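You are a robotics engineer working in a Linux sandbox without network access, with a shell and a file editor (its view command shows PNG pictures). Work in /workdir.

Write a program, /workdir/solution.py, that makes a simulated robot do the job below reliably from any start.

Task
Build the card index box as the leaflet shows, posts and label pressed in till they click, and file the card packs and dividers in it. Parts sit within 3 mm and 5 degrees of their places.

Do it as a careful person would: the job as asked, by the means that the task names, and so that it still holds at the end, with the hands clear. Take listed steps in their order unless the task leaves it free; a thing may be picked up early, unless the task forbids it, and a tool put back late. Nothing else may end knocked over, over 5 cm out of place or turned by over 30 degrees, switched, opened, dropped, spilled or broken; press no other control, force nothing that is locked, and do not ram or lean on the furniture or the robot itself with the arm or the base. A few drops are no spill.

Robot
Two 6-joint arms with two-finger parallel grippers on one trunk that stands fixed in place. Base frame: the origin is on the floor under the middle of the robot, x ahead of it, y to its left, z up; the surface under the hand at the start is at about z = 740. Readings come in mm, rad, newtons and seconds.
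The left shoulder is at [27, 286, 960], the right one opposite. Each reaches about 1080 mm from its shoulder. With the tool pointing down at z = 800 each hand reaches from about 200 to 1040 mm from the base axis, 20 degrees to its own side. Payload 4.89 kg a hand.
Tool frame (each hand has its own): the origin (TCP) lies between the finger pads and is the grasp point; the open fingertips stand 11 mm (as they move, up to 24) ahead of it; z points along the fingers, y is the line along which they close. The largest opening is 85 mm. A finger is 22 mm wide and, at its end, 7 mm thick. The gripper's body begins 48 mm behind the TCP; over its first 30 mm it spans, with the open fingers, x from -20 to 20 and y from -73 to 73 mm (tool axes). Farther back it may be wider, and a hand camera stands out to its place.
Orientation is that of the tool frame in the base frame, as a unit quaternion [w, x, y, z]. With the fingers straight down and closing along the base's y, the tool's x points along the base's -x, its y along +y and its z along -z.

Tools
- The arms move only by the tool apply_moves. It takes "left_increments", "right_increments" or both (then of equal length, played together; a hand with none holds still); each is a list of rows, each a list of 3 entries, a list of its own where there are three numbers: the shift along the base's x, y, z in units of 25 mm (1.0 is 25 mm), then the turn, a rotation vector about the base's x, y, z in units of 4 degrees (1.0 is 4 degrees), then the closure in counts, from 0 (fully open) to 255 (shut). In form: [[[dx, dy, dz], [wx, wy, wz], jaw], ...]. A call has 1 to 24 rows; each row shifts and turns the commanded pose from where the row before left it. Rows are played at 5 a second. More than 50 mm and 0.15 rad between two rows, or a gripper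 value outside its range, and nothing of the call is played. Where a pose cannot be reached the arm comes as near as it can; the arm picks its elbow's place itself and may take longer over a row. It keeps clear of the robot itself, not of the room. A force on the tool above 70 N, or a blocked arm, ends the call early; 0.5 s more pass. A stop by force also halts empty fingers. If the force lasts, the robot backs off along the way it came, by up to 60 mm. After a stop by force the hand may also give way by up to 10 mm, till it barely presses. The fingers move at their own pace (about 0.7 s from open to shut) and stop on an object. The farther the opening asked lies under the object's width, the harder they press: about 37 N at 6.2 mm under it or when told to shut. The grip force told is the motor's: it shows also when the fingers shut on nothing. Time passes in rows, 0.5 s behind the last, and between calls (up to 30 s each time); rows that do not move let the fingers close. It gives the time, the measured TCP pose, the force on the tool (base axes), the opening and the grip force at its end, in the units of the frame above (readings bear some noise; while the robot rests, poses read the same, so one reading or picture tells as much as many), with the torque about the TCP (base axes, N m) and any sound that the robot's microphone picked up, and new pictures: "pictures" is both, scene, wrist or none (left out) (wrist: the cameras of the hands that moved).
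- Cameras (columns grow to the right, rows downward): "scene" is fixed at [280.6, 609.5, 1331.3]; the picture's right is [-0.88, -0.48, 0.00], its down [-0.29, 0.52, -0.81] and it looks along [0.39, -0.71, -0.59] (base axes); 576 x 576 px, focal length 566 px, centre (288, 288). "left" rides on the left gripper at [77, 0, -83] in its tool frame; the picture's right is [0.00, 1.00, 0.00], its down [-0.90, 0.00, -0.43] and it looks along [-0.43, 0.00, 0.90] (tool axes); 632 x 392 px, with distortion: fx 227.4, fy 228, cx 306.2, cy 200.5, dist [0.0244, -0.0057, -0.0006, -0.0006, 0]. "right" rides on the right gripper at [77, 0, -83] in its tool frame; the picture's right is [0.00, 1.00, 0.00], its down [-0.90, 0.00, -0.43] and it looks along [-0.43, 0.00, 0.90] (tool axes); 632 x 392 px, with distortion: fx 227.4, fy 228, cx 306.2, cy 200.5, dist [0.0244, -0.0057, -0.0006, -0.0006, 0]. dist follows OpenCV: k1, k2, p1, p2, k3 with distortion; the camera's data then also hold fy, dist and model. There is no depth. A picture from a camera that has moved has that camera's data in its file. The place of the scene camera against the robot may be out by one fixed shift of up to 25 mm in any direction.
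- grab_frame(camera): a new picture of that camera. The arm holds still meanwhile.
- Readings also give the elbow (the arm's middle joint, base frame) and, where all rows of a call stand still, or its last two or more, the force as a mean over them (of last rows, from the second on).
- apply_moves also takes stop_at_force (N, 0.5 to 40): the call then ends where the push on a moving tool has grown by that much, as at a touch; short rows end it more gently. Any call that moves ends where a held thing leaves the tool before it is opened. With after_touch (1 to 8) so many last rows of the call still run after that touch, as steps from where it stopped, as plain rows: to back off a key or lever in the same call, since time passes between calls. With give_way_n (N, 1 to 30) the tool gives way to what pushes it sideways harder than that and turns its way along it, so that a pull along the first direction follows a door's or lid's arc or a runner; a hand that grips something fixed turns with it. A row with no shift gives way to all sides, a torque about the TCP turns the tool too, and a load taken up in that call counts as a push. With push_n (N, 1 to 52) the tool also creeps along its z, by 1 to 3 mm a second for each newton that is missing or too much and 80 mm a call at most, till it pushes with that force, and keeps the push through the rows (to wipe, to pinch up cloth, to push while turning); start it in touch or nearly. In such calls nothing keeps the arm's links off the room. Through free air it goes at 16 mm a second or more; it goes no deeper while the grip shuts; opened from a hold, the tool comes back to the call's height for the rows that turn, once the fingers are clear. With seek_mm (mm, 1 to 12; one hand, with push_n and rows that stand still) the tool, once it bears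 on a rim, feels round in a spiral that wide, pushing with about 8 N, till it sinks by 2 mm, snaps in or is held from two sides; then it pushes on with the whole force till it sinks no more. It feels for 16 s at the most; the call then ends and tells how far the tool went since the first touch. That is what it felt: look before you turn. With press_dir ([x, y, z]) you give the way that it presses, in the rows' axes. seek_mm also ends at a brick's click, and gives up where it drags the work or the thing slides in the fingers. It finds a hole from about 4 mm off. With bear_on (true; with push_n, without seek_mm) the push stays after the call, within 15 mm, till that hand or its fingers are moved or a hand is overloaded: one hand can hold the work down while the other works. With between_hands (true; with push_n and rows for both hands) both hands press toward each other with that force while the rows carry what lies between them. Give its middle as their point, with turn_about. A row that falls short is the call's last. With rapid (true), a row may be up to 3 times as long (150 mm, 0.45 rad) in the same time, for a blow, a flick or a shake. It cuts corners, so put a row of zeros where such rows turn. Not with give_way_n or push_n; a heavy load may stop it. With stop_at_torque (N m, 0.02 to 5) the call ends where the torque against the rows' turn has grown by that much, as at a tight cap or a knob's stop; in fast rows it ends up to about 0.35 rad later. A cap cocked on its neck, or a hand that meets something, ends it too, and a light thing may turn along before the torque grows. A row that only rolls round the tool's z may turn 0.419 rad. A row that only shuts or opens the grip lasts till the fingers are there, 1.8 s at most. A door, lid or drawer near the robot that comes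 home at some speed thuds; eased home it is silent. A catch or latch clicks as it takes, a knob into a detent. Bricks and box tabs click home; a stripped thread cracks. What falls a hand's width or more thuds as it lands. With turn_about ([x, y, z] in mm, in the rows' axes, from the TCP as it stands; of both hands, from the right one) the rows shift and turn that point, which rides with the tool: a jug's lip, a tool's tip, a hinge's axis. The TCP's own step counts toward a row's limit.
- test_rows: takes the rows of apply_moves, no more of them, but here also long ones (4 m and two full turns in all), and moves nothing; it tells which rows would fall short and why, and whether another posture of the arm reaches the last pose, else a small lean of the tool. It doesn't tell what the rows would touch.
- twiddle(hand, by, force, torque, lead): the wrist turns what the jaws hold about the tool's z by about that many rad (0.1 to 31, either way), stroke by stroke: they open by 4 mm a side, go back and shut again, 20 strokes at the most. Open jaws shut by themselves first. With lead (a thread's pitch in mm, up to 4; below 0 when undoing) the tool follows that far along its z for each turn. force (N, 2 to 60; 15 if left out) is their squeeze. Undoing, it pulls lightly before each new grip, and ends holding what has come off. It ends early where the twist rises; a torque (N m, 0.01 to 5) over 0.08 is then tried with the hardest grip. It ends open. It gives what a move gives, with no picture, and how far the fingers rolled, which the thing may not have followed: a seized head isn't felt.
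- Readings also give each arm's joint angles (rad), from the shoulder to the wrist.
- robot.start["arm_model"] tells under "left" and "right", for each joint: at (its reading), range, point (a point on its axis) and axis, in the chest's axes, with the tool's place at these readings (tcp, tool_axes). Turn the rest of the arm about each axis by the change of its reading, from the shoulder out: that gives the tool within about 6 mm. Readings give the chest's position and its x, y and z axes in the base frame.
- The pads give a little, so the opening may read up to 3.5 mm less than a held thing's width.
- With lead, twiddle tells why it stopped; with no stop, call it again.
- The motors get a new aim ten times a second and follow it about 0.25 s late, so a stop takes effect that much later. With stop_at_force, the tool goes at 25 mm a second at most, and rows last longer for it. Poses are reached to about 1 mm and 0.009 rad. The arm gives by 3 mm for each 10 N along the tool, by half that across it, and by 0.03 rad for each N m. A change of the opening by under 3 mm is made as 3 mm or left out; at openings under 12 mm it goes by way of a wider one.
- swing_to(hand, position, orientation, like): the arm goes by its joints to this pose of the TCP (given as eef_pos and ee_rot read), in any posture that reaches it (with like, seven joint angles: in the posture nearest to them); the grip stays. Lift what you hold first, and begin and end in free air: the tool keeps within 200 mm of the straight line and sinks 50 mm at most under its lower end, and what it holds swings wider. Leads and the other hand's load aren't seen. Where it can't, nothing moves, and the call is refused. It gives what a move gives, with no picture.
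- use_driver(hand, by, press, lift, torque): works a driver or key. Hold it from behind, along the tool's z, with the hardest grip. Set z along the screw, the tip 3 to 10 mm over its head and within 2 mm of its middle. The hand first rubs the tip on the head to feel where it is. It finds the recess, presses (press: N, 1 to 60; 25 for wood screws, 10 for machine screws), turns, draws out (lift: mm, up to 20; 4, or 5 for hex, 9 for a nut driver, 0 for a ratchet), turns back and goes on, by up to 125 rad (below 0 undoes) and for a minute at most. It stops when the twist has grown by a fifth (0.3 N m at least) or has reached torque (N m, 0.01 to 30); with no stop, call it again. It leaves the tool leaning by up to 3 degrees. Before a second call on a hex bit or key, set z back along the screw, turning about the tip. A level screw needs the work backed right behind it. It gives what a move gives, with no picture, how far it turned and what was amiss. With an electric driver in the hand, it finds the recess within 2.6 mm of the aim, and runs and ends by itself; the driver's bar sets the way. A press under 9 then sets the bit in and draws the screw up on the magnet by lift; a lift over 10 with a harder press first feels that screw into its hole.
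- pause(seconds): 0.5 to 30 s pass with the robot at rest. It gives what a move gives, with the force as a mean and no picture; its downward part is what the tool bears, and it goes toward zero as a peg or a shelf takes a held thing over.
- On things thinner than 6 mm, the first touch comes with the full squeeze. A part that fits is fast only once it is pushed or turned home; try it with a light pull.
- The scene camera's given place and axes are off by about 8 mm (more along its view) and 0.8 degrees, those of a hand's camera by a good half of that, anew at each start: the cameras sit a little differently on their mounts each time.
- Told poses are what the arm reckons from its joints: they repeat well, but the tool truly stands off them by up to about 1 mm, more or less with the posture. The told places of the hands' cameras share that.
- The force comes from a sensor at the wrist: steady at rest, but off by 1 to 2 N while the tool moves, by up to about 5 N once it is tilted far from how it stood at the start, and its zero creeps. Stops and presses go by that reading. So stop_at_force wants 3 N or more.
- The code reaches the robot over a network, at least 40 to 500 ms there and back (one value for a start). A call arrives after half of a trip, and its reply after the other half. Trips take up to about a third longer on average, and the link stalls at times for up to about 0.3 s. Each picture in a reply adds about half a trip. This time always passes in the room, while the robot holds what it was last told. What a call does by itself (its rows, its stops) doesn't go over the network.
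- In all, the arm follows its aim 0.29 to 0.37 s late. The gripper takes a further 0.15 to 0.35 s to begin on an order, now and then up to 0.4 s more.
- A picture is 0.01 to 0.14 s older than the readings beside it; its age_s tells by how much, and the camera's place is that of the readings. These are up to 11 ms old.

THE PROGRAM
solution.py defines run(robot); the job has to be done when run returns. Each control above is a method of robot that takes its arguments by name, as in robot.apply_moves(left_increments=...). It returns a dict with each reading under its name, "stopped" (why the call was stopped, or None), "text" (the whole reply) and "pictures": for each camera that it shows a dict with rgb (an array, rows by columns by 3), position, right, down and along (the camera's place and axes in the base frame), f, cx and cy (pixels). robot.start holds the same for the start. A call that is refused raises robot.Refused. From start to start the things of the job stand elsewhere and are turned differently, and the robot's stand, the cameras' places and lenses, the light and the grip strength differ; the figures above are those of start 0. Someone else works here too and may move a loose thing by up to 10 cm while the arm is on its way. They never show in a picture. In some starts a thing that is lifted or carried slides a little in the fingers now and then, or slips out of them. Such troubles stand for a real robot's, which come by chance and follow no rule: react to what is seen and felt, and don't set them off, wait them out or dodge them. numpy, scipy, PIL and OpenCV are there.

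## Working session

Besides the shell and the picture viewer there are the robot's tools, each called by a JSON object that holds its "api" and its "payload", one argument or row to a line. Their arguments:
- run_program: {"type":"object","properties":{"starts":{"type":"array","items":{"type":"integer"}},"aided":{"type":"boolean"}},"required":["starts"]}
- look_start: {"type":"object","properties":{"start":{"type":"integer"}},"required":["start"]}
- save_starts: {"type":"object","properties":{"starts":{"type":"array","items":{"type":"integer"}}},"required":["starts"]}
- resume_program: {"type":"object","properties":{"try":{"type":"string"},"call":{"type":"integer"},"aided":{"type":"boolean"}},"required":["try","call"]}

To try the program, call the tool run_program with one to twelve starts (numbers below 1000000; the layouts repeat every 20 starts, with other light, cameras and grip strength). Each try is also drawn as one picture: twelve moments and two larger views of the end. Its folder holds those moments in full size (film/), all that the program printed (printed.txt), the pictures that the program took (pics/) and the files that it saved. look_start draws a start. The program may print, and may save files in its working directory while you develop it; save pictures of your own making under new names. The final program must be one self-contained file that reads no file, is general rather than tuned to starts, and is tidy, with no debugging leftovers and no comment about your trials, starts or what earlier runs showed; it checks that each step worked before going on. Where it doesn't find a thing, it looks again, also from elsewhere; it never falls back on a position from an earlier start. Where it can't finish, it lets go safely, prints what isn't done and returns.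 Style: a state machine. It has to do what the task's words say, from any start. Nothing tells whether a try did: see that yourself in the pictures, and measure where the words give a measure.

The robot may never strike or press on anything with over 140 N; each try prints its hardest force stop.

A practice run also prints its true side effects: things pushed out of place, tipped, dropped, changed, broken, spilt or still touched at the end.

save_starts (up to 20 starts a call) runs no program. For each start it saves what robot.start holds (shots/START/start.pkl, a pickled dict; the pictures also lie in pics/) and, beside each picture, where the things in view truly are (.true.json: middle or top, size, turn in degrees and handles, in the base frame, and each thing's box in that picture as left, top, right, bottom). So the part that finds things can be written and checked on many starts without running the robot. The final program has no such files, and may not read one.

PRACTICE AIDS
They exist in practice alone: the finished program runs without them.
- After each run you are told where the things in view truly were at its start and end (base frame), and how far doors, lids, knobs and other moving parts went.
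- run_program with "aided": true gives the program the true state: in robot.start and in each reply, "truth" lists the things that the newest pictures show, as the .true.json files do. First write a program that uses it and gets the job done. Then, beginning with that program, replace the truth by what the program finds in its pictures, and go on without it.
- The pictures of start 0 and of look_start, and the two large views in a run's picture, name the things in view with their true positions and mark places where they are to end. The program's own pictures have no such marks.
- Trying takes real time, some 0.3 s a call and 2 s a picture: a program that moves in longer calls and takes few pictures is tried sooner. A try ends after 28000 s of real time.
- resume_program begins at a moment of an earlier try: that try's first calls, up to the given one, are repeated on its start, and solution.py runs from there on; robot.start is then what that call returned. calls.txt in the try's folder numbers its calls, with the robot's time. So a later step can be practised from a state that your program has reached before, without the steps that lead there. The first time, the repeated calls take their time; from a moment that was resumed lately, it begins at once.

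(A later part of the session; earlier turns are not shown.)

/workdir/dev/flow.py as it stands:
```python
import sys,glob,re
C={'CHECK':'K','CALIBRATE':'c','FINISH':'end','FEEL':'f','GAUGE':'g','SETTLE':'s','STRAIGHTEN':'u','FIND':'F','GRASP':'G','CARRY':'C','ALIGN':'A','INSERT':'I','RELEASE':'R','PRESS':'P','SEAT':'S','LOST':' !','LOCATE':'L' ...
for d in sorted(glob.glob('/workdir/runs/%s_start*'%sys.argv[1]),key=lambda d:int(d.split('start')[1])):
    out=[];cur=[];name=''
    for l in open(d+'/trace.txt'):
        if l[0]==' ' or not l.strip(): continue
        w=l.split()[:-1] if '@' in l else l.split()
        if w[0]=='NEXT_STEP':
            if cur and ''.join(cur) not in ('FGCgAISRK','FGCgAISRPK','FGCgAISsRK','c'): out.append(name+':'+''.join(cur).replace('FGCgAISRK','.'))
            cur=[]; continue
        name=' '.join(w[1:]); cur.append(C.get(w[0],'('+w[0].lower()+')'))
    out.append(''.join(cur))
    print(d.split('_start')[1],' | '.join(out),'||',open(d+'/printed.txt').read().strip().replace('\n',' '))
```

```bash
cd /workdir; python3 dev/flow.py 041 | sed 's/||.*//' | cut -c1-1500; grep -v '^      fit\|^    look' runs/041_start216/trace.txt | cut -c1-175 | grep -A12 '^DRAG left' | grep -v ' r [0-9]' | head -90; grep 'located' runs/041_start216/trace.txt | head -16
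```

```text
216 left panel:cpd !Lpd !Lpd !Lpd !Lpd !Lpd !Lpd !Lpd !Lpd !Lpd !Lpd !Lpd !Lpd !Lpd !L(give_up) | right panel:FG !LpwhCgAISRK | green pack:FG !LpCgAISsRK | green divider:FG !LpwCgAISRK | blue pack:FLp !LpCgAISsRK | blue divider:FG !LpwCgAISRK | FG !LpwCgAIfCgAIfwCgAIfCgAIfwCgAIfCgAIfwCgAIfC 
DRAG left panel @299
   #300 t700 l 10  [611.9 244.1 889.3] e [ 0.38 -0.7  -0.7 ] F [-1.  -0.9  0. ] T [ 0.12 -0.1   0.03] gap 16.3 0.1  
   #301 t704 l 8 {'stop_at_force': 6} [611.6 244.  799.4] e [ 0.08 -0.8  -0.17] F [-1.1 -0.5  0.6] T [ 0.06 -0.12  0.03] gap 16.3 0.0  
   #302 t707 l 13 {'stop_at_force': 4} [611.8 244.  784.4] e [ 0.28 -0.8   9.83] F [-1.2 -0.6  0.7] T [ 0.09 -0.14  0.05] gap 16.3 0.1 stopped in row 10 (left hand): touch; th
   #303 t713 l 24 {'push_n': 8, 'stop_at_force': 16} [577.  244.2 784.6] e [125.2   0.2   0.2] F [ 1.2 -0.8  7. ] T [ 0.18 -0.16  0.03] gap 16.3 0.6  
   #304 t719 l 24 {'push_n': 8, 'stop_at_force': 16} [529.6 244.3 784.7] e [-47.4   0.1   0.1] F [ 2.4 -1.   6.1] T [ 0.12 -0.13  0.03] gap 16.3 0.3  
   #305 t724 l 24 {'push_n': 8, 'stop_at_force': 16} [479.5 243.8 777.9] e [-50.1  -0.5  -6.8] F [-0.4 -1.1  3.2] T [ 0.1  -0.15  0.02] gap 16.3 0.1  
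   #306 t728 l 14 {'push_n': 8, 'stop_at_force': 16} [451.3 244.4 767.1] e [-28.2   0.6 -10.8] F [-0.5 -1.6  1.3] T [ 0.19 -0.1   0.02] gap 16.3 0.0  
LOST left panel @306
   #308 t732 l 5  [451.1 244.4 816.6] e [-0.3  0.  -0.5] F [-0.9 -0.7 -0.8] T [ 0.09 -0.1   0.01] gap 16.3 0.0  
LOCATE left panel @309
--
DRAG left panel @317
   #318 t761 l 10  [486.5 245.6 890.7] e [0.29 0.16 0.7 ] F [-0.5 -0.3 -0.3] T [ 0.03 -0.05  0.03] gap 16.3 0.0  
   #319 t766 l 9 {'stop_at_force': 6} [486.2 245.8 791.4] e [-0.01  0.36  0.09] F [-1.3 -0.8  0.2] T [ 0.09 -0.16  0.04] gap 16.3 0.1  
   #320 t768 l 13 {'stop_at_force': 4} [486.3 245.8 780.1] e [ 0.09  0.36 13.79] F [-0.4 -0.7  0.9] T [ 0.09 -0.04  0.02] gap 16.3 0.0 stopped in row 9 (left hand): touch; the
   #321 t773 l 21 {'push_n': 8, 'stop_at_force': 16} [458.  252.9 769.9] e [  0.68  -0.66 -10.2 ] F [-0.7 -0.4  3.2] T [-0.01 -0.19  0.01] gap 16.3 0.0  
LOST left panel @321
   #323 t777 l 5  [457.1 254.2 819.2] e [-0.7  0.9 -0.7] F [-0.6 -0.4 -0.8] T [ 0.06 -0.06  0.03] gap 16.3 0.0  
LOCATE left panel @324
   #325 t781 l 8  [492.4 254.  957.2] e [-0.19  0.3  -1.29] F [ 0.1 -0.2  0.8] T [0.02 0.01 0.  ] gap 85.2 0.1  
   #326 t782 l 1  [492.4 254.  957.3] e [-0.19  0.3  -1.19] F [ 0.2 -0.7  1. ] T [0.09 0.01 0.  ] gap 85.2 0.1  
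   #327 t784 l 4  [414.8 253.7 967.6] e [ 0.99 -0.    0.77] F [-1.1 -0.9 -1.1] T [ 0.14 -0.15  0.07] gap 85.2 0.1  
--
DRAG left panel @332
   #333 t804 l 10  [485.7 245.3 890.5] e [-0.39 -0.27  0.5 ] F [-0.9 -0.7  0.5] T [ 0.08 -0.11  0.03] gap 15.6 0.1  
   #334 t809 l 9 {'stop_at_force': 6} [486.  245.5 791.8] e [-0.09 -0.07  0.47] F [-0.5 -0.6  0.8] T [ 0.08 -0.05  0.04] gap 15.6 0.1  
   #335 t812 l 13 {'stop_at_force': 4} [486.  245.3 780.2] e [-0.09 -0.27 13.87] F [-1.3 -0.6  1.4] T [ 0.08 -0.18  0.03] gap 15.6 0.1 stopped in row 8 (left hand): touch; the
   #336 t817 l 21 {'push_n': 8, 'stop_at_force': 16} [458.1 252.6 769.8] e [  1.08  -0.46 -10.4 ] F [ 0.4 -0.8  4.7] T [ 0.05 -0.09  0.02] gap 15.6 0.0  
LOST left panel @336
   #338 t820 l 5  [457.4 252.6 818.9] e [-0.6 -0.2 -0.9] F [-0.2 -1.   0. ] T [0.14 0.   0.02] gap 16.1 0.0  
LOCATE left panel @339
   #340 t824 l 8  [491.6 253.  957. ] e [-0.88 -0.5  -1.49] F [-0.1 -0.6  2.1] T [ 0.1  -0.05  0.01] gap 85.2 0.1  
   #341 t825 l 1  [491.6 253.1 957.2] e [-0.88 -0.4  -1.29] F [-0.1 -0.8  2. ] T [ 0.12 -0.05  0.  ] gap 85.2 0.1  
   #342 t827 l 4  [414.7 253.8 966.6] e [ 1.    0.3  -0.23] F [-1.8 -0.7 -0.8] T [ 0.09 -0.25  0.06] gap 85.2 0.0  
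--
DRAG left panel @347
   #348 t847 l 10  [485.7 245.9 890. ] e [-0.28  0.22  0.  ] F [-0.8 -0.5  0.9] T [ 0.06 -0.1   0.04] gap 16.3 0.0  
   #349 t852 l 9 {'stop_at_force': 6} [486.1 245.8 790.8] e [ 0.12  0.12 -0.25] F [-1.  -0.2  0.6] T [ 0.02 -0.13  0.02] gap 16.3 0.0  
   #350 t854 l 13 {'stop_at_force': 4} [486.5 245.7 780.5] e [ 0.52  0.02 14.45] F [-1.5 -1.   2.1] T [ 0.12 -0.19  0.05] gap 16.3 0.0 stopped in row 8 (left hand): touch; the
   #351 t860 l 21 {'push_n': 8, 'stop_at_force': 16} [457.2 253.5 769.7] e [ -0.32   0.04 -10.8 ] F [-1.2 -1.   2. ] T [ 0.12 -0.21  0.02] gap 16.3 0.0  
LOST left panel @351
   #353 t863 l 5  [457.1 253.6 819.1] e [-0.1  0.  -0.6] F [-1.1 -0.9  0.3] T [ 0.11 -0.13  0.03] gap 16.3 0.1  
LOCATE left panel @354
   #355 t867 l 8  [492.2 254.3 958.3] e [ 0.6  -0.39 -0.19] F [-0.4 -0.3  1.4] T [ 0.03 -0.06  0.01] gap 85.2 0.1  
   #356 t868 l 1  [492.1 254.3 958.4] e [ 0.5  -0.39 -0.09] F [-0.5 -0.4  1.7] T [ 0.04 -0.09  0.01] gap 85.2 0.1  
   #357 t870 l 4  [412.4 254.8 966.5] e [-0.41  0.11 -0.33] F [-2.4 -0.7  0. ] T [ 0.08 -0.3   0.06] gap 85.2 0.0  
--
DRAG left panel @362
   #363 t892 l 10  [485.2 245.1 890.1] e [-0.19 -0.7   0.1 ] F [-1.  -0.9  0.5] T [ 0.13 -0.12  0.04] gap 16.1 0.1  
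   #364 t896 l 9 {'stop_at_force': 6} [484.9 245.6 791.6] e [-0.49 -0.2   0.36] F [-1.3 -0.1  0.9] T [ 0.01 -0.15  0.02] gap 16.1 0.0  
   #365 t899 l 13 {'stop_at_force': 4} [485.  245.6 780. ] e [-0.39 -0.2  13.76] F [-1.5 -0.9  0.9] T [ 0.12 -0.18  0.03] gap 16.1 0.1 stopped in row 8 (left hand): touch; the
   #366 t904 l 21 {'push_n': 8, 'stop_at_force': 16} [459.4 260.5 770.6] e [ 0.38 -0.1  -9.4 ] F [-0.1 -1.5  4. ] T [ 0.04 -0.07  0.02] gap 16.1 0.0  
LOST left panel @366
   #368 t908 l 5  [459.  260.4 819.8] e [-0.5 -0.3 -0.8] F [-1.4 -0.4  0.6] T [ 0.06 -0.17  0.02] gap 16.1 0.1  
LOCATE left panel @369
   #370 t912 l 8  [493.1 261.2 957.6] e [-0.5  -0.21 -0.89] F [-0.9 -0.9  1.6] T [ 0.12 -0.16 -0.01] gap 85.2 0.1  
   #371 t913 l 1  [493.  261.2 957.8] e [-0.6  -0.21 -0.69] F [-0.3 -0.3  1.9] T [ 0.05 -0.09  0.01] gap 85.2 0.0  
   #372 t915 l 4  [415.3 261.3 966.6] e [ 0.49 -0.11 -0.23] F [-2.3 -0.2 -0.9] T [ 0.03 -0.3   0.04] gap 85.2 0.0  
--
DRAG left panel @377
   #378 t936 l 10  [485.6 246.3 891. ] e [0.1 0.3 1. ] F [-1.   0.   0.8] T [-0.02 -0.11  0.02] gap 16.1 0.1  
   #379 t941 l 9 {'stop_at_force': 6} [485.4 245.8 792. ] e [-0.1 -0.2  0.9] F [-0.6 -0.4  0.6] T [ 0.05 -0.06  0.02] gap 16.1 0.1  
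   #380 t944 l 13 {'stop_at_force': 4} [485.4 245.9 780. ] e [-0.1 -0.1 13.9] F [-1.2 -1.   0.9] T [ 0.12 -0.18  0.03] gap 16.1 0.1 stopped in row 9 (left hand): touch; the co
   #381 t949 l 21 {'push_n': 8, 'stop_at_force': 16} [460.1 260.8 770.7] e [ 0.68 -0.1  -9.3 ] F [ 0.1 -2.1  4.5] T [ 0.09 -0.08  0.02] gap 16.1 0.1  
LOST left panel @381
   #383 t953 l 5  [459.6 260.9 819.6] e [-0.5  0.1 -1.1] F [-1.  -0.2  0.1] T [ 0.02 -0.13  0.  ] gap 16.1 0.0  
LOCATE left panel @384
   #385 t956 l 8  [494.3 262.3 957.4] e [-0.14  0.28 -1.09] F [ 0.  -0.5  1.3] T [ 0.06 -0.02 -0.02] gap 85.2 0.0  
   #386 t958 l 1  [494.2 262.4 957.4] e [-0.24  0.38 -1.09] F [ 0.2 -0.9  1.2] T [ 0.11  0.02 -0.03] gap 85.2 0.0  
   #387 t959 l 4  [415.8 262.1 967.1] e [0.15 0.08 0.27] F [-1.8 -0.4 -0.2] T [ 0.06 -0.22  0.03] gap 85.2 0.1  
--
DRAG left panel @392
   #393 t980 l 10  [485.3 246.8 890.3] e [0.13 0.68 0.3 ] F [-1.1 -0.8  0.6] T [ 0.11 -0.13  0.03] gap 15.6 0.1  
   #394 t984 l 9 {'stop_at_force': 6} [485.5 246.5 792. ] e [0.33 0.38 0.94] F [-1.1 -0.9  1.2] T [ 0.09 -0.13  0.03] gap 15.6 0.1  
   #395 t987 l 13 {'stop_at_force': 4} [485.5 246.1 780.4] e [ 0.33 -0.02 14.34] F [-1.7 -0.3  1.3] T [ 0.04 -0.22  0.03] gap 16.1 0.1 stopped in row 8 (left hand): touch; the
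   #396 t992 l 21 {'push_n': 8, 'stop_at_force': 16} [459.2 261.4 771. ] e [-0.32  0.3  -9.4 ] F [-0.5 -2.1  1.1] T [ 0.2  -0.05  0.02] gap 15.6 0.1  
LOST left panel @396
   #398 t996 l 5  [459.4 261.4 820.9] e [-0.  -0.1 -0.1] F [-0.5 -0.6  0.7] T [ 0.08 -0.04  0.02] gap 16.1 0.0  
LOCATE left panel @399
   #400 t1000 l 8  [493.7 262.6 958. ] e [ 0.25 -0.05 -0.49] F [-0.3 -0.4  1.8] T [ 0.05 -0.07  0.01] gap 85.2 0.0  
   #401 t1001 l 1  [493.8 262.6 958.1] e [ 0.35 -0.05 -0.39] F [-0.4 -0.5  1.8] T [ 0.05 -0.08  0.01] gap 85.2 0.1  
   #402 t1002 l 4  [414.2 262.7 966.4] e [-0.46  0.05 -0.43] F [-1.8 -0.9 -0.6] T [ 0.11 -0.22  0.05] gap 85.2 0.3  
--
DRAG left panel @407
   #408 t1022 l 10  [484.3 247.2 890.7] e [-0.08  0.23  0.7 ] F [-1.5 -0.3  0.7] T [ 0.03 -0.2   0.02] gap 16.1 0.1  
   #409 t1027 l 9 {'stop_at_force': 6} [484.3 246.8 791.7] e [-0.08 -0.17  0.89] F [-1.4 -0.2  0.9] T [ 0.01 -0.17  0.02] gap 16.1 0.1  
   #410 t1030 l 13 {'stop_at_force': 4} [484.2 246.9 779.8] e [-0.18 -0.07 13.99] F [-0.9 -0.7  1.6] T [ 0.09 -0.11  0.03] gap 16.1 0.0 stopped in row 8 (left hand): touch; th
   #411 t1035 l 21 {'push_n': 8, 'stop_at_force': 16} [459.3 261.8 770.9] e [ 1.08 -0.1  -8.9 ] F [-0.3 -1.5  3.8] T [ 0.11 -0.14  0.02] gap 16.1 0.1  
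LOST left panel @411
    located (array([486.76, 245.44, 750.81]), array([ 0.  ,  0.93, -0.37]), 'sup 0.97')
    located (array([486.63, 245.56, 750.82]), array([-0.  , -0.93, -0.36]), 'sup 0.97')
    located (array([486.53, 245.67, 750.54]), array([ 0.  ,  0.93, -0.37]), 'sup 0.97')
    located (array([485.92, 245.79, 750.72]), array([-0.  ,  0.93,  0.36]), 'sup 0.98')
    located (array([486.04, 245.99, 750.58]), array([-0.  , -0.93, -0.36]), 'sup 0.98')
    located (array([485.72, 246.12, 750.55]), array([ 0.  ,  0.93, -0.37]), 'sup 0.98')
    located (array([484.91, 246.97, 750.29]), array([ 0.  ,  0.93, -0.36]), 'sup 0.98')
    located (array([484.64, 247.16, 750.57]), array([ 0.  , -0.94,  0.34]), 'sup 0.97')
    located (array([484.39, 247.3 , 750.54]), array([ 0.  , -0.95,  0.33]), 'sup 0.98')
    located (array([484.  , 247.66, 750.7 ]), array([ 0.  , -0.94,  0.34]), 'sup 0.98')
    located (array([483.96, 247.93, 750.19]), array([ 0.  ,  0.94, -0.34]), 'sup 0.98')
    located (array([483.86, 247.89, 750.17]), array([-0.  , -0.94, -0.34]), 'sup 0.98')
    located (array([483.61, 248.07, 750.17]), array([-0.  , -0.94, -0.33]), 'sup 0.98')
    located (array([483.36, 248.22, 750.01]), array([-0.  , -0.94, -0.35]), 'sup 0.97')
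    located (array([691.18, 112.02, 758.39]), array([-0.,  1.,  0.]), 'sup 0.98')
    located (array([ 668.88, -176.19,  791.82]), array([-0.,  0.,  1.]), 'sup 0.97')
```

```bash
cd /workdir; ls -l --time-style=full-iso runs/041_start216 runs/040_start216 | cut -c30-; awk '/^FIND pink pack/,0' runs/041_start216/trace.txt | grep -v '^    look' | cut -c1-200 | grep -v 'fit .*rack' | awk '/^LOCATE/,0' | grep -v '^   #.* [lr] 1  ' | head -120
```

```text
238 1970-01-01 00:00:00.000000000 +0000 calls.txt
096 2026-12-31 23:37:02.030287754 +0000 film
943 1970-01-01 00:00:00.000000000 +0000 film.png
309 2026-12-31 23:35:54.094285271 +0000 log.pkl
480 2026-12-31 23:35:45.259225826 +0000 pics
637 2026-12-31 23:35:54.110285272 +0000 printed.txt
567 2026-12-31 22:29:33.202893159 +0000 solution.py
699 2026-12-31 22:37:12.901074509 +0000 start.pkl
029 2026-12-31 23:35:54.050285269 +0000 states.pkl
418 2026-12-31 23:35:54.106668098 +0000 texts.txt
213 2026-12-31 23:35:54.105362478 +0000 trace.txt



249 1970-01-01 00:00:00.000000000 +0000 calls.txt
096 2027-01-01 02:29:06.210665095 +0000 film
251 1970-01-01 00:00:00.000000000 +0000 film.png
013 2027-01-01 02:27:45.094662130 +0000 log.pkl
288 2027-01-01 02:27:38.742657794 +0000 pics
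817 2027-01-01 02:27:45.102788545 +0000 printed.txt
640 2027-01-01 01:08:25.048850756 +0000 solution.py
699 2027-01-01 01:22:55.015445962 +0000 start.pkl
597 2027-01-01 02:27:45.066662129 +0000 states.pkl
283 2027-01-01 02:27:45.102788545 +0000 texts.txt
446 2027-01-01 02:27:45.101693845 +0000 trace.txt
LOCATE pink pack @827
   #828 t2146 r 16  [ 806.9 -184.8  954.8] e [-0.04 -1.1  -0.45] F [ 1.1  0.2 -1. ] T [ 0.03  0.18 -0.02] gap 85.2 0.0  
   #830 t2149 r 4  [ 729.4 -183.8  963.1] e [-0.16 -0.1   0.28] F [ 0.8  0.2 -0.9] T [ 0.02  0.11 -0.02] gap 85.2 0.2  
   #832 t2152 r 4  [ 773.4 -264.7  943.7] e [ 0.15 -0.14 -0.48] F [-0.3  0.6 -1. ] T [ 0.07  0.   -0.02] gap 85.2 0.1  
   #834 t2156 r 8  [ 772.4 -101.8  946. ] e [-0.65  0.56 -0.41] F [ 1.6 -0.9 -1.3] T [ 0.07  0.22 -0.14] gap 85.2 0.1  
      fit base 8 sup 0.84 [-0.2   0.91 -0.06  0.01 -0.   -0.04]
      fit base 8 sup 0.84 [-0.2   0.91 -0.06  0.01 -0.   -0.04]
    located (array([ 769.88, -232.57,  787.86]), array([-0.08,  0.01,  1.  ]), 'sup 0.96')
PICK_UP pink pack @835
    plan USE o34 d12 tip [42.  0. 64.] tilt 5 clr 63.4 52.3 at [ 770.63 -270.51  840.93]
   #836 t2175 r 18  [ 770.9 -267.8  889.9] e [-0.08 -1.23 -0.88] F [ 0.8 -0.2 -0.2] T [ 0.09  0.12 -0.03] gap 34.1 0.1  
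   #837 t2176 r 3  [ 770.8 -267.7  890.2] e [-0.18 -1.13 -0.58] F [ 0.7 -0.4 -0.5] T [ 0.12  0.11 -0.02] gap 34.1 0.0  
   #838 t2178 r 3 {'stop_at_force': 6} [ 770.5 -269.7  862.2] e [-0.28 -0.92 -0.66] F [ 0.6 -0.3 -0.1] T [ 0.09  0.11 -0.02] gap 34.1 0.0  
   #840 t2183 r 13 {'stop_at_force': 4} [ 770.8 -271.5  837.5] e [ 0.18 -0.77 -0.59] F [ 0.5 -0.5  0. ] T [ 0.12  0.11 -0.01] gap 34.1 0.0  
   #842 t2187 r 4  [ 770.8 -271.5  837.5] e [ 0.18 -0.78 -0.74] F [ 0.4 -0.3  0.2] T [ 0.04  0.12 -0.01] gap 22.1 40.6  
   #843 t2189 r 7 {'stop_at_force': 10} [ 770.9 -272.   863.1] e [ 0.28 -1.28 -0.14] F [ 0.9  0.1 -2.4] T [-0.05  0.14 -0.05] gap 22.1 40.1  
   #844 t2191 r 3  [ 770.9 -272.   863.1] e [ 0.28 -1.28 -0.14] F [ 1.   0.2 -2.4] T [-0.06  0.15 -0.05] gap 22.1 40.4  
SHOW pink pack @844
   #845 t2196 r 21  [483.1 -36.6 934.8] e [ 1.1  -1.29 -0.51] F [-1.   0.  -2.2] T [ 0.11 -0.14 -0.1 ] gap 22.1 40.0  
   #846 t2200 l 14  [441.1 103.2 937.8] e [0.51 0.96 0.86] F [-1.6 -0.5 -0.8] T [-0.04 -0.18  0.22] gap 84.7 0.1  
   #848 t2203 l 2  [440.7  66.6 972.8] e [ 0.26 -0.32  0.47] F [-2.6 -0.1 -1.2] T [-0.14 -0.25  0.3 ] gap 84.7 0.1  
   #850 t2206 l 2  [ 440.2   31.5 1008.5] e [-0.08 -0.1   0.78] F [-2.8  0.2 -0.8] T [-0.12 -0.26  0.31] gap 84.7 0.0  
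    in hand True sup 0.91 [ 1.35  0.1  -0.36  0.04  0.34  0.14]
   #852 t2212 l 15  [ 599.5  419.9 1120.4] e [-0.5 -0.1  0.4] F [-0.8 -1.3 -0.5] T [ 0.17 -0.09  0.01] gap 84.7 0.0  
CARRY pink pack @852
   #853 t2217 r 19  [620.6 -29.  954.5] e [ 0.85 -1.47 -0.48] F [ 0.3 -0.6 -1.9] T [ 0.05  0.08 -0.02] gap 22.1 40.6  
      fit pink pack 1 sup 0.87 [ 0.73 -0.05  0.02 -0.    0.03  0.02]
      fit base 8 sup 0.82 [-0.35 -0.88 -0.06  0.   -0.    0.01]
      fit base 8 sup 0.82 [-0.35 -0.88 -0.06  0.   -0.    0.01]
GAUGE pink pack @854
   #855 t2224 r 10 {'stop_at_force': 5} [624.7 -27.3 856. ] e [ 0.07 -1.04  0.  ] F [ 0.   0.  -1.8] T [-0.03  0.04  0.  ] gap 22.1 40.4  
   #856 t2225 r 2  [625.2 -26.  851.9] e [ 0.2  -0.84 -0.15] F [ 0.  -0.5 -1.6] T [0.06 0.03 0.01] gap 22.1 40.1  
    at [-0.2  -6.34 15.15  6.48 -0.03 -0.07]
   #857 t2230 r 22 {'stop_at_force': 4} [627.  -26.1 842.9] e [ 0.29 -0.99  5.91] F [ 0.2 -0.1  0.3] T [0.04 0.05 0.02] gap 22.1 40.3 stopped in row 18 (right hand): touch; the commanded pose no {'sto
    at [-0.04 -4.55  6.15  6.48 -0.03 -0.07]
      fit pink pack 1 sup 0.67 [-0.35 -0.    0.07 -0.    0.09  0.  ]
      fit pink pack 1 sup 0.74 [ 1.08  0.    0.1  -0.    0.13 -0.  ]
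      fit pink pack 1 sup 0.67 [ 1.33  0.01  0.08 -0.    0.11 -0.  ]
      fit pink pack 1 sup 0.30 [-0.16  0.02  0.06 -0.    0.08 -0.01]
      fit pink pack 1 sup 0.52 [-0.18 -0.02  0.07  0.    0.09  0.01]
      fit pink pack 1 sup 0.71 [ 1.01 -0.03  0.06  0.    0.08  0.01]
      fit pink pack 1 sup 0.81 [ 0.93 -0.01  0.01  0.    0.    0.  ]
      fit pink pack 1 sup 0.80 [ 0.77  0.   -0.02 -0.   -0.03 -0.  ]
      fit pink pack 1 sup 0.71 [ 0.55 -0.   -0.02  0.   -0.03  0.  ]
      fit pink pack 1 sup 0.62 [ 0.3  -0.   -0.02  0.   -0.02  0.  ]
      fit pink pack 1 sup 0.62 [ 0.03 -0.01 -0.    0.   -0.01  0.01]
      fit pink pack 1 sup 0.62 [-0.16  0.01 -0.03 -0.   -0.04 -0.  ]
      fit pink pack 1 sup 0.62 [-0.35  0.01 -0.05 -0.   -0.06 -0.  ]
      fit pink pack 1 sup 0.55 [-0.57  0.01 -0.05  0.   -0.07 -0.  ]
      fit pink pack 1 sup 0.52 [-0.8   0.   -0.05  0.   -0.07 -0.  ]
      fit pink pack 1 sup 0.50 [-1.02 -0.01 -0.06  0.   -0.07  0.  ]
      fit pink pack 1 sup 0.26 [-0.03  0.   -0.02  0.   -0.03 -0.  ]
      fit pink pack 1 sup 0.21 [-0.05 -0.01 -0.01  0.   -0.01  0.  ]
      fit pink pack 1 sup 0.20 [-0.06 -0.03  0.01  0.    0.01  0.01]
      fit pink pack 1 sup 0.22 [-0.06 -0.05  0.02  0.    0.02  0.01]
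      fit pink pack 1 sup 0.26 [-0.04 -0.05  0.01  0.    0.01  0.01]
      fit pink pack 1 sup 0.23 [-0.01 -0.04 -0.    0.   -0.    0.01]
ALIGN pink pack @858
   #859 t2232 r 2  [630.9 -25.6 849.5] e [ 0.13 -0.12 -0.82] F [ 0.  -0.2 -2.3] T [ 0.    0.03 -0.03] gap 22.1 40.2  
      fit pink pack 1 sup 0.75 [ 0.12 -0.02 -0.01 -0.   -0.01  0.01]
      fit base 8 sup 0.51 [ 0.25  0.35 -0.12  0.    0.    0.27]
      fit base 8 sup 0.48 [ 0.12  0.37 -0.13  0.    0.    0.19]
  -> off seat [-1.02 -1.37 13.1   6.39  0.13 -0.21]
INSERT pink pack @860
   #861 t2236 r 2  [632.3 -27.1 844.1] e [ 0.1  -1.17 -0.11] F [ 0.2  0.2 -1.9] T [-0.05  0.07 -0.02] gap 22.1 40.1  
   #862 t2237 r 2  [631.9 -25.5 844.1] e [-0.21 -0.65 -0.17] F [ 0.7 -0.9 -1.4] T [ 0.08  0.12 -0.01] gap 22.1 40.3  
   #863 t2238 r 2  [632.5 -26.1 844.4] e [ 0.07 -0.92 -0.03] F [ 0.5  0.2 -1.3] T [-0.02  0.13 -0.02] gap 22.1 39.8  
   #864 t2240 r 2  [632.3 -25.4 844.3] e [ 0.13 -0.88 -0.17] F [ 0.3 -0.7 -1. ] T [ 0.06  0.1  -0.01] gap 22.1 40.2  
    at [-0.04  0.18  5.84  6.29 -0.21 -0.1 ]
   #865 t2241 r 11 {'stop_at_force': 5} [632.5 -25.3 844.3] e [-0.47 -0.78  7.13] F [-0.1 -0.2  0.4] T [0.05 0.02 0.  ] gap 22.1 40.8 stopped in row 6 (right hand): touch; the commanded pose now {'sto
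    at [-0.5   0.5   6.02  6.37  0.03 -0.1 ]
FEEL pink pack @865
   #866 t2243 r 2  [631.7 -25.9 844. ] e [-0.43 -0.09 -0.27] F [ 0.7 -0.6 -1.8] T [0.07 0.14 0.01] gap 22.1 40.2  
   #867 t2244 r 2  [632.6 -25.6 843.9] e [-0.07 -0.24 -0.81] F [ 0.7  0.  -1.2] T [-0.02  0.12 -0.01] gap 22.1 40.2  
   #868 t2245 r 2  [631.5 -24.8 844.7] e [-0.82  0.65 -0.43] F [ 0.2  0.  -1.8] T [-0.02  0.07 -0.02] gap 22.1 40.2  
   #869 t2247 r 2  [633.4 -26.5 844.5] e [ 0.21 -0.29 -0.31] F [ 0.7 -0.4 -2.1] T [ 0.02  0.13 -0.01] gap 22.1 40.1  
   #870 t2248 r 2  [631.8 -24.9 844.1] e [-0.36  0.38 -0.59] F [ 0.2  0.  -1.9] T [-0.04  0.07 -0.01] gap 22.1 40.2  
   #871 t2250 r 2  [632.3 -25.9 844.4] e [-0.42  0.05 -0.57] F [ 0.6  0.1 -2.1] T [-0.03  0.13 -0.01] gap 22.1 40.7  
    at [ 0.33  0.04  6.01  6.21 -0.12 -0.1 ]
   #872 t2251 r 11 {'stop_at_force': 5} [632.7 -25.9 844.2] e [-0.83  0.03  6.69] F [ 0.3 -0.1  0.2] T [0.02 0.07 0.01] gap 22.1 39.9 stopped in row 6 (right hand): touch; the commanded pose now {'sto
    at [ 0.23  0.87  5.86  6.46 -0.05 -0.18]
   #873 t2253 r 2  [631.8 -26.7 844.2] e [-0.17 -0.2  -0.13] F [ 0.1  0.  -2.1] T [-0.04  0.06 -0.01] gap 22.1 40.2  
   #874 t2254 r 2  [631.8 -26.8 844. ] e [-0.58 -0.5  -0.45] F [ 0.5  0.4 -1.8] T [-0.07  0.11 -0.01] gap 22.1 40.1  
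   #875 t2255 r 2  [633.1 -26.2 844.1] e [ 0.3  -0.2  -0.67] F [ 0.7  0.2 -1.8] T [-0.05  0.14 -0.03] gap 22.1 40.5  
   #876 t2257 r 2  [631.2 -26.1 844.9] e [-0.71  0.2  -0.09] F [ 0.2 -0.3 -2. ] T [ 0.04  0.05 -0.01] gap 22.1 40.3  
   #877 t2258 r 2  [632.7 -26.8 844.1] e [-0.22 -0.11 -0.31] F [ 0.4 -0.3 -1.2] T [0.05 0.1  0.02] gap 22.1 40.2  
   #878 t2259 r 2  [632.5 -26.4 844.1] e [ 0.07 -0.01 -0.53] F [ 0.3 -0.3 -2.1] T [ 0.03  0.06 -0.01] gap 22.1 39.8  
    at [ 0.84  0.46  5.7   6.37 -0.13 -0.1 ]
   #879 t2261 r 11 {'stop_at_force': 5} [632.8 -26.2 844.1] e [-0.43  0.18  6.62] F [ 0.3 -0.3  0. ] T [0.04 0.06 0.  ] gap 22.1 39.8 stopped in row 6 (right hand): touch; the commanded pose now {'sto
    at [ 0.54  0.89  5.76  6.45 -0.05 -0.1 ]
   #880 t2262 r 2  [631.4 -25.  844. ] e [-0.58 -0.11 -0.33] F [ 0.6  0.2 -2.4] T [-0.05  0.12 -0.02] gap 22.1 40.5  
   #881 t2264 r 2  [631.8 -25.2 844.4] e [-0.87 -0.54 -0.32] F [ 0.1  0.3 -2. ] T [-0.06  0.06 -0.01] gap 22.1 40.2  
   #882 t2265 r 2  [632.9 -24.9 844.4] e [-0.06 -0.67 -0.3 ] F [-0.1 -0.5 -1.3] T [0.04 0.05 0.  ] gap 22.1 40.2  
   #883 t2266 r 2  [631.6 -24.3 843.9] e [-0.56 -0.19 -0.79] F [ 0.4 -0.2 -1.5] T [ 0.01  0.09 -0.01] gap 22.1 40.2  
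   #884 t2268 r 2  [632.3 -25.2 844.8] e [-0.35 -0.62 -0.37] F [ 0.9 -0.3 -2. ] T [0.02 0.17 0.  ] gap 22.1 39.9  
   #885 t2269 r 2  [632.  -24.  844.6] e [-0.44  0.15 -0.16] F [ 0.2 -0.4 -1.9] T [ 0.04  0.07 -0.01] gap 22.1 39.8  
    at [-1.57  0.05  6.2   6.37 -0.13 -0.1 ]
   #886 t2271 r 12 {'stop_at_force': 5} [632.1 -24.1 844.1] e [-1.2   0.03  6.99] F [ 0.2 -0.2 -0.1] T [0.05 0.06 0.  ] gap 22.1 39.9 stopped in row 7 (right hand): touch; the commanded pose now {'sto
    at [-1.71  0.14  5.82  6.37  0.03 -0.1 ]
   #887 t2272 r 2  [633.  -26.5 844.4] e [ 0.37 -0.71  0.08] F [ 0.3 -0.3 -2.2] T [0.02 0.09 0.  ] gap 22.1 40.5  
   #888 t2274 r 2  [632.6 -24.8 843.8] e [ 0.22  0.17 -0.5 ] F [ 0.5 -0.8 -2.4] T [0.08 0.11 0.  ] gap 22.1 40.4  
   #889 t2275 r 2  [632.4 -26.4 845. ] e [-0.12 -0.56  0.12] F [ 0.1 -0.3 -1.9] T [0.03 0.04 0.  ] gap 22.1 40.5  
   #890 t2276 r 2  [632.3 -25.6 844.2] e [-0.57 -0.49 -0.06] F [ 0.2 -0.4 -2.2] T [0.03 0.07 0.01] gap 22.1 40.0  
   #891 t2278 r 2  [633.4 -26.3 844.1] e [ 0.08 -1.12 -0.34] F [ 0.2 -1.  -0.3] T [-0.02  0.05  0.  ] gap 22.1 40.5  
   #892 t2279 r 2  [632.1 -24.8 844.8] e [-0.56 -0.25  0.08] F [ 0.3  0.2 -1.8] T [-0.04  0.08 -0.01] gap 22.1 40.2  
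    at [-0.89 -0.    6.46  6.29 -0.05 -0.1 ]
   #893 t2281 r 12 {'stop_at_force': 5} [633.1 -24.6 844. ] e [-0.44 -0.08  7.19] F [ 0.  -0.4  0.3] T [0.05 0.02 0.  ] gap 22.1 40.7 stopped in row 6 (right hand): touch; the commanded pose now {'sto
    at [-1.18  1.12  5.72  6.37  0.03 -0.1 ]
   #894 t2283 r 2  [631.  -26.6 844. ] e [-0.64 -0.77 -0.21] F [ 0.2  0.1 -2.2] T [-0.03  0.07 -0.01] gap 22.1 40.3  
   #895 t2284 r 2  [631.6 -25.3 844.1] e [-0.66 -0.48 -0.44] F [ 0.4 -0.2 -2.1] T [ 0.02  0.09 -0.01] gap 22.1 40.2  
    at [-0.29 -0.4   5.7   6.37 -0.13 -0.1 ]
   #896 t2286 r 11 {'stop_at_force': 5} [631.8 -25.2 843.9] e [-1.26 -0.39  6.52] F [ 0.3 -0.2  0. ] T [0.05 0.08 0.  ] gap 22.1 40.0 stopped in row 6 (right hand): touch; the commanded pose now {'sto
    at [-0.63 -0.2   5.62  6.37  0.03 -0.1 ]
   #897 t2287 r 2  [632.  -26.3 844.2] e [-0.54 -0.52 -0.11] F [ 0.3  0.  -1.9] T [-0.02  0.08 -0.01] gap 22.1 40.5  
   #898 t2288 r 2  [633.1 -25.  847.3] e [ 0.19 -0.05  2.72] F [ 0.1 -1.2  2.4] T [0.03 0.01 0.  ] gap 22.1 40.8  
   #899 t2290 r 2  [631.5 -25.8 843.9] e [-0.51 -0.01  2.33] F [-0.4 -0.4  2.5] T [ 0.07 -0.02  0.01] gap 22.1 40.1  
   #900 t2291 r 2  [633.1 -26.5 843.9] e [ 0.63 -0.41  2.05] F [-0.3 -0.6  2.6] T [-0.05 -0.01 -0.03] gap 22.1 40.0  
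   #901 t2293 r 2  [631.7 -25.7 843.7] e [ 0.   -0.06  1.57] F [-0.5 -1.4  2.4] T [ 0.02 -0.02 -0.02] gap 22.1 40.5  
   #902 t2294 r 2  [631.7 -26.1 843.8] e [-0.26 -0.17  1.14] F [-0.1 -0.4  1.8] T [0.01 0.02 0.01] gap 22.1 39.4  
    at [0.32 0.15 5.49 6.85 0.02 0.23]
```

```bash
cd /workdir; ls; wc -l src/*.py; cat dev/build.sh; ls runs | tail -20
```

```text
dev
pics
runs
shots
solution.py
src
src_018
src_027
src_031
src_036
src_040
start0
   19 src/0_header.py
   72 src/a_geometry.py
  203 src/b_shapes.py
  332 src/c_vision.py
  102 src/d_kit.py
  186 src/e_hand.py
  142 src/f_finding.py
  254 src/g_locating.py
  156 src/h_planning.py
  539 src/i_job.py
 2005 total
#!/bin/bash
# usage: build.sh [extra.py ...] (development build) | build.sh final
cd /workdir
if [ "$1" = final ]; then cat src/[0a-y]_*.py > solution.py; else cat src/[0a-y]_*.py dev/hook.py "$@" > solution.py; fi
python3 -m py_compile solution.py && rm -rf __pycache__
031_start13
031_start15
031_start2
032_start2
033_start13
034_start13
035_start13
036_start13
036_start15
036_start2
037_start200
037_start203
037_start207
037_start209
037_start212
037_start216
038_start216
039_start216
040_start216
041_start216
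```

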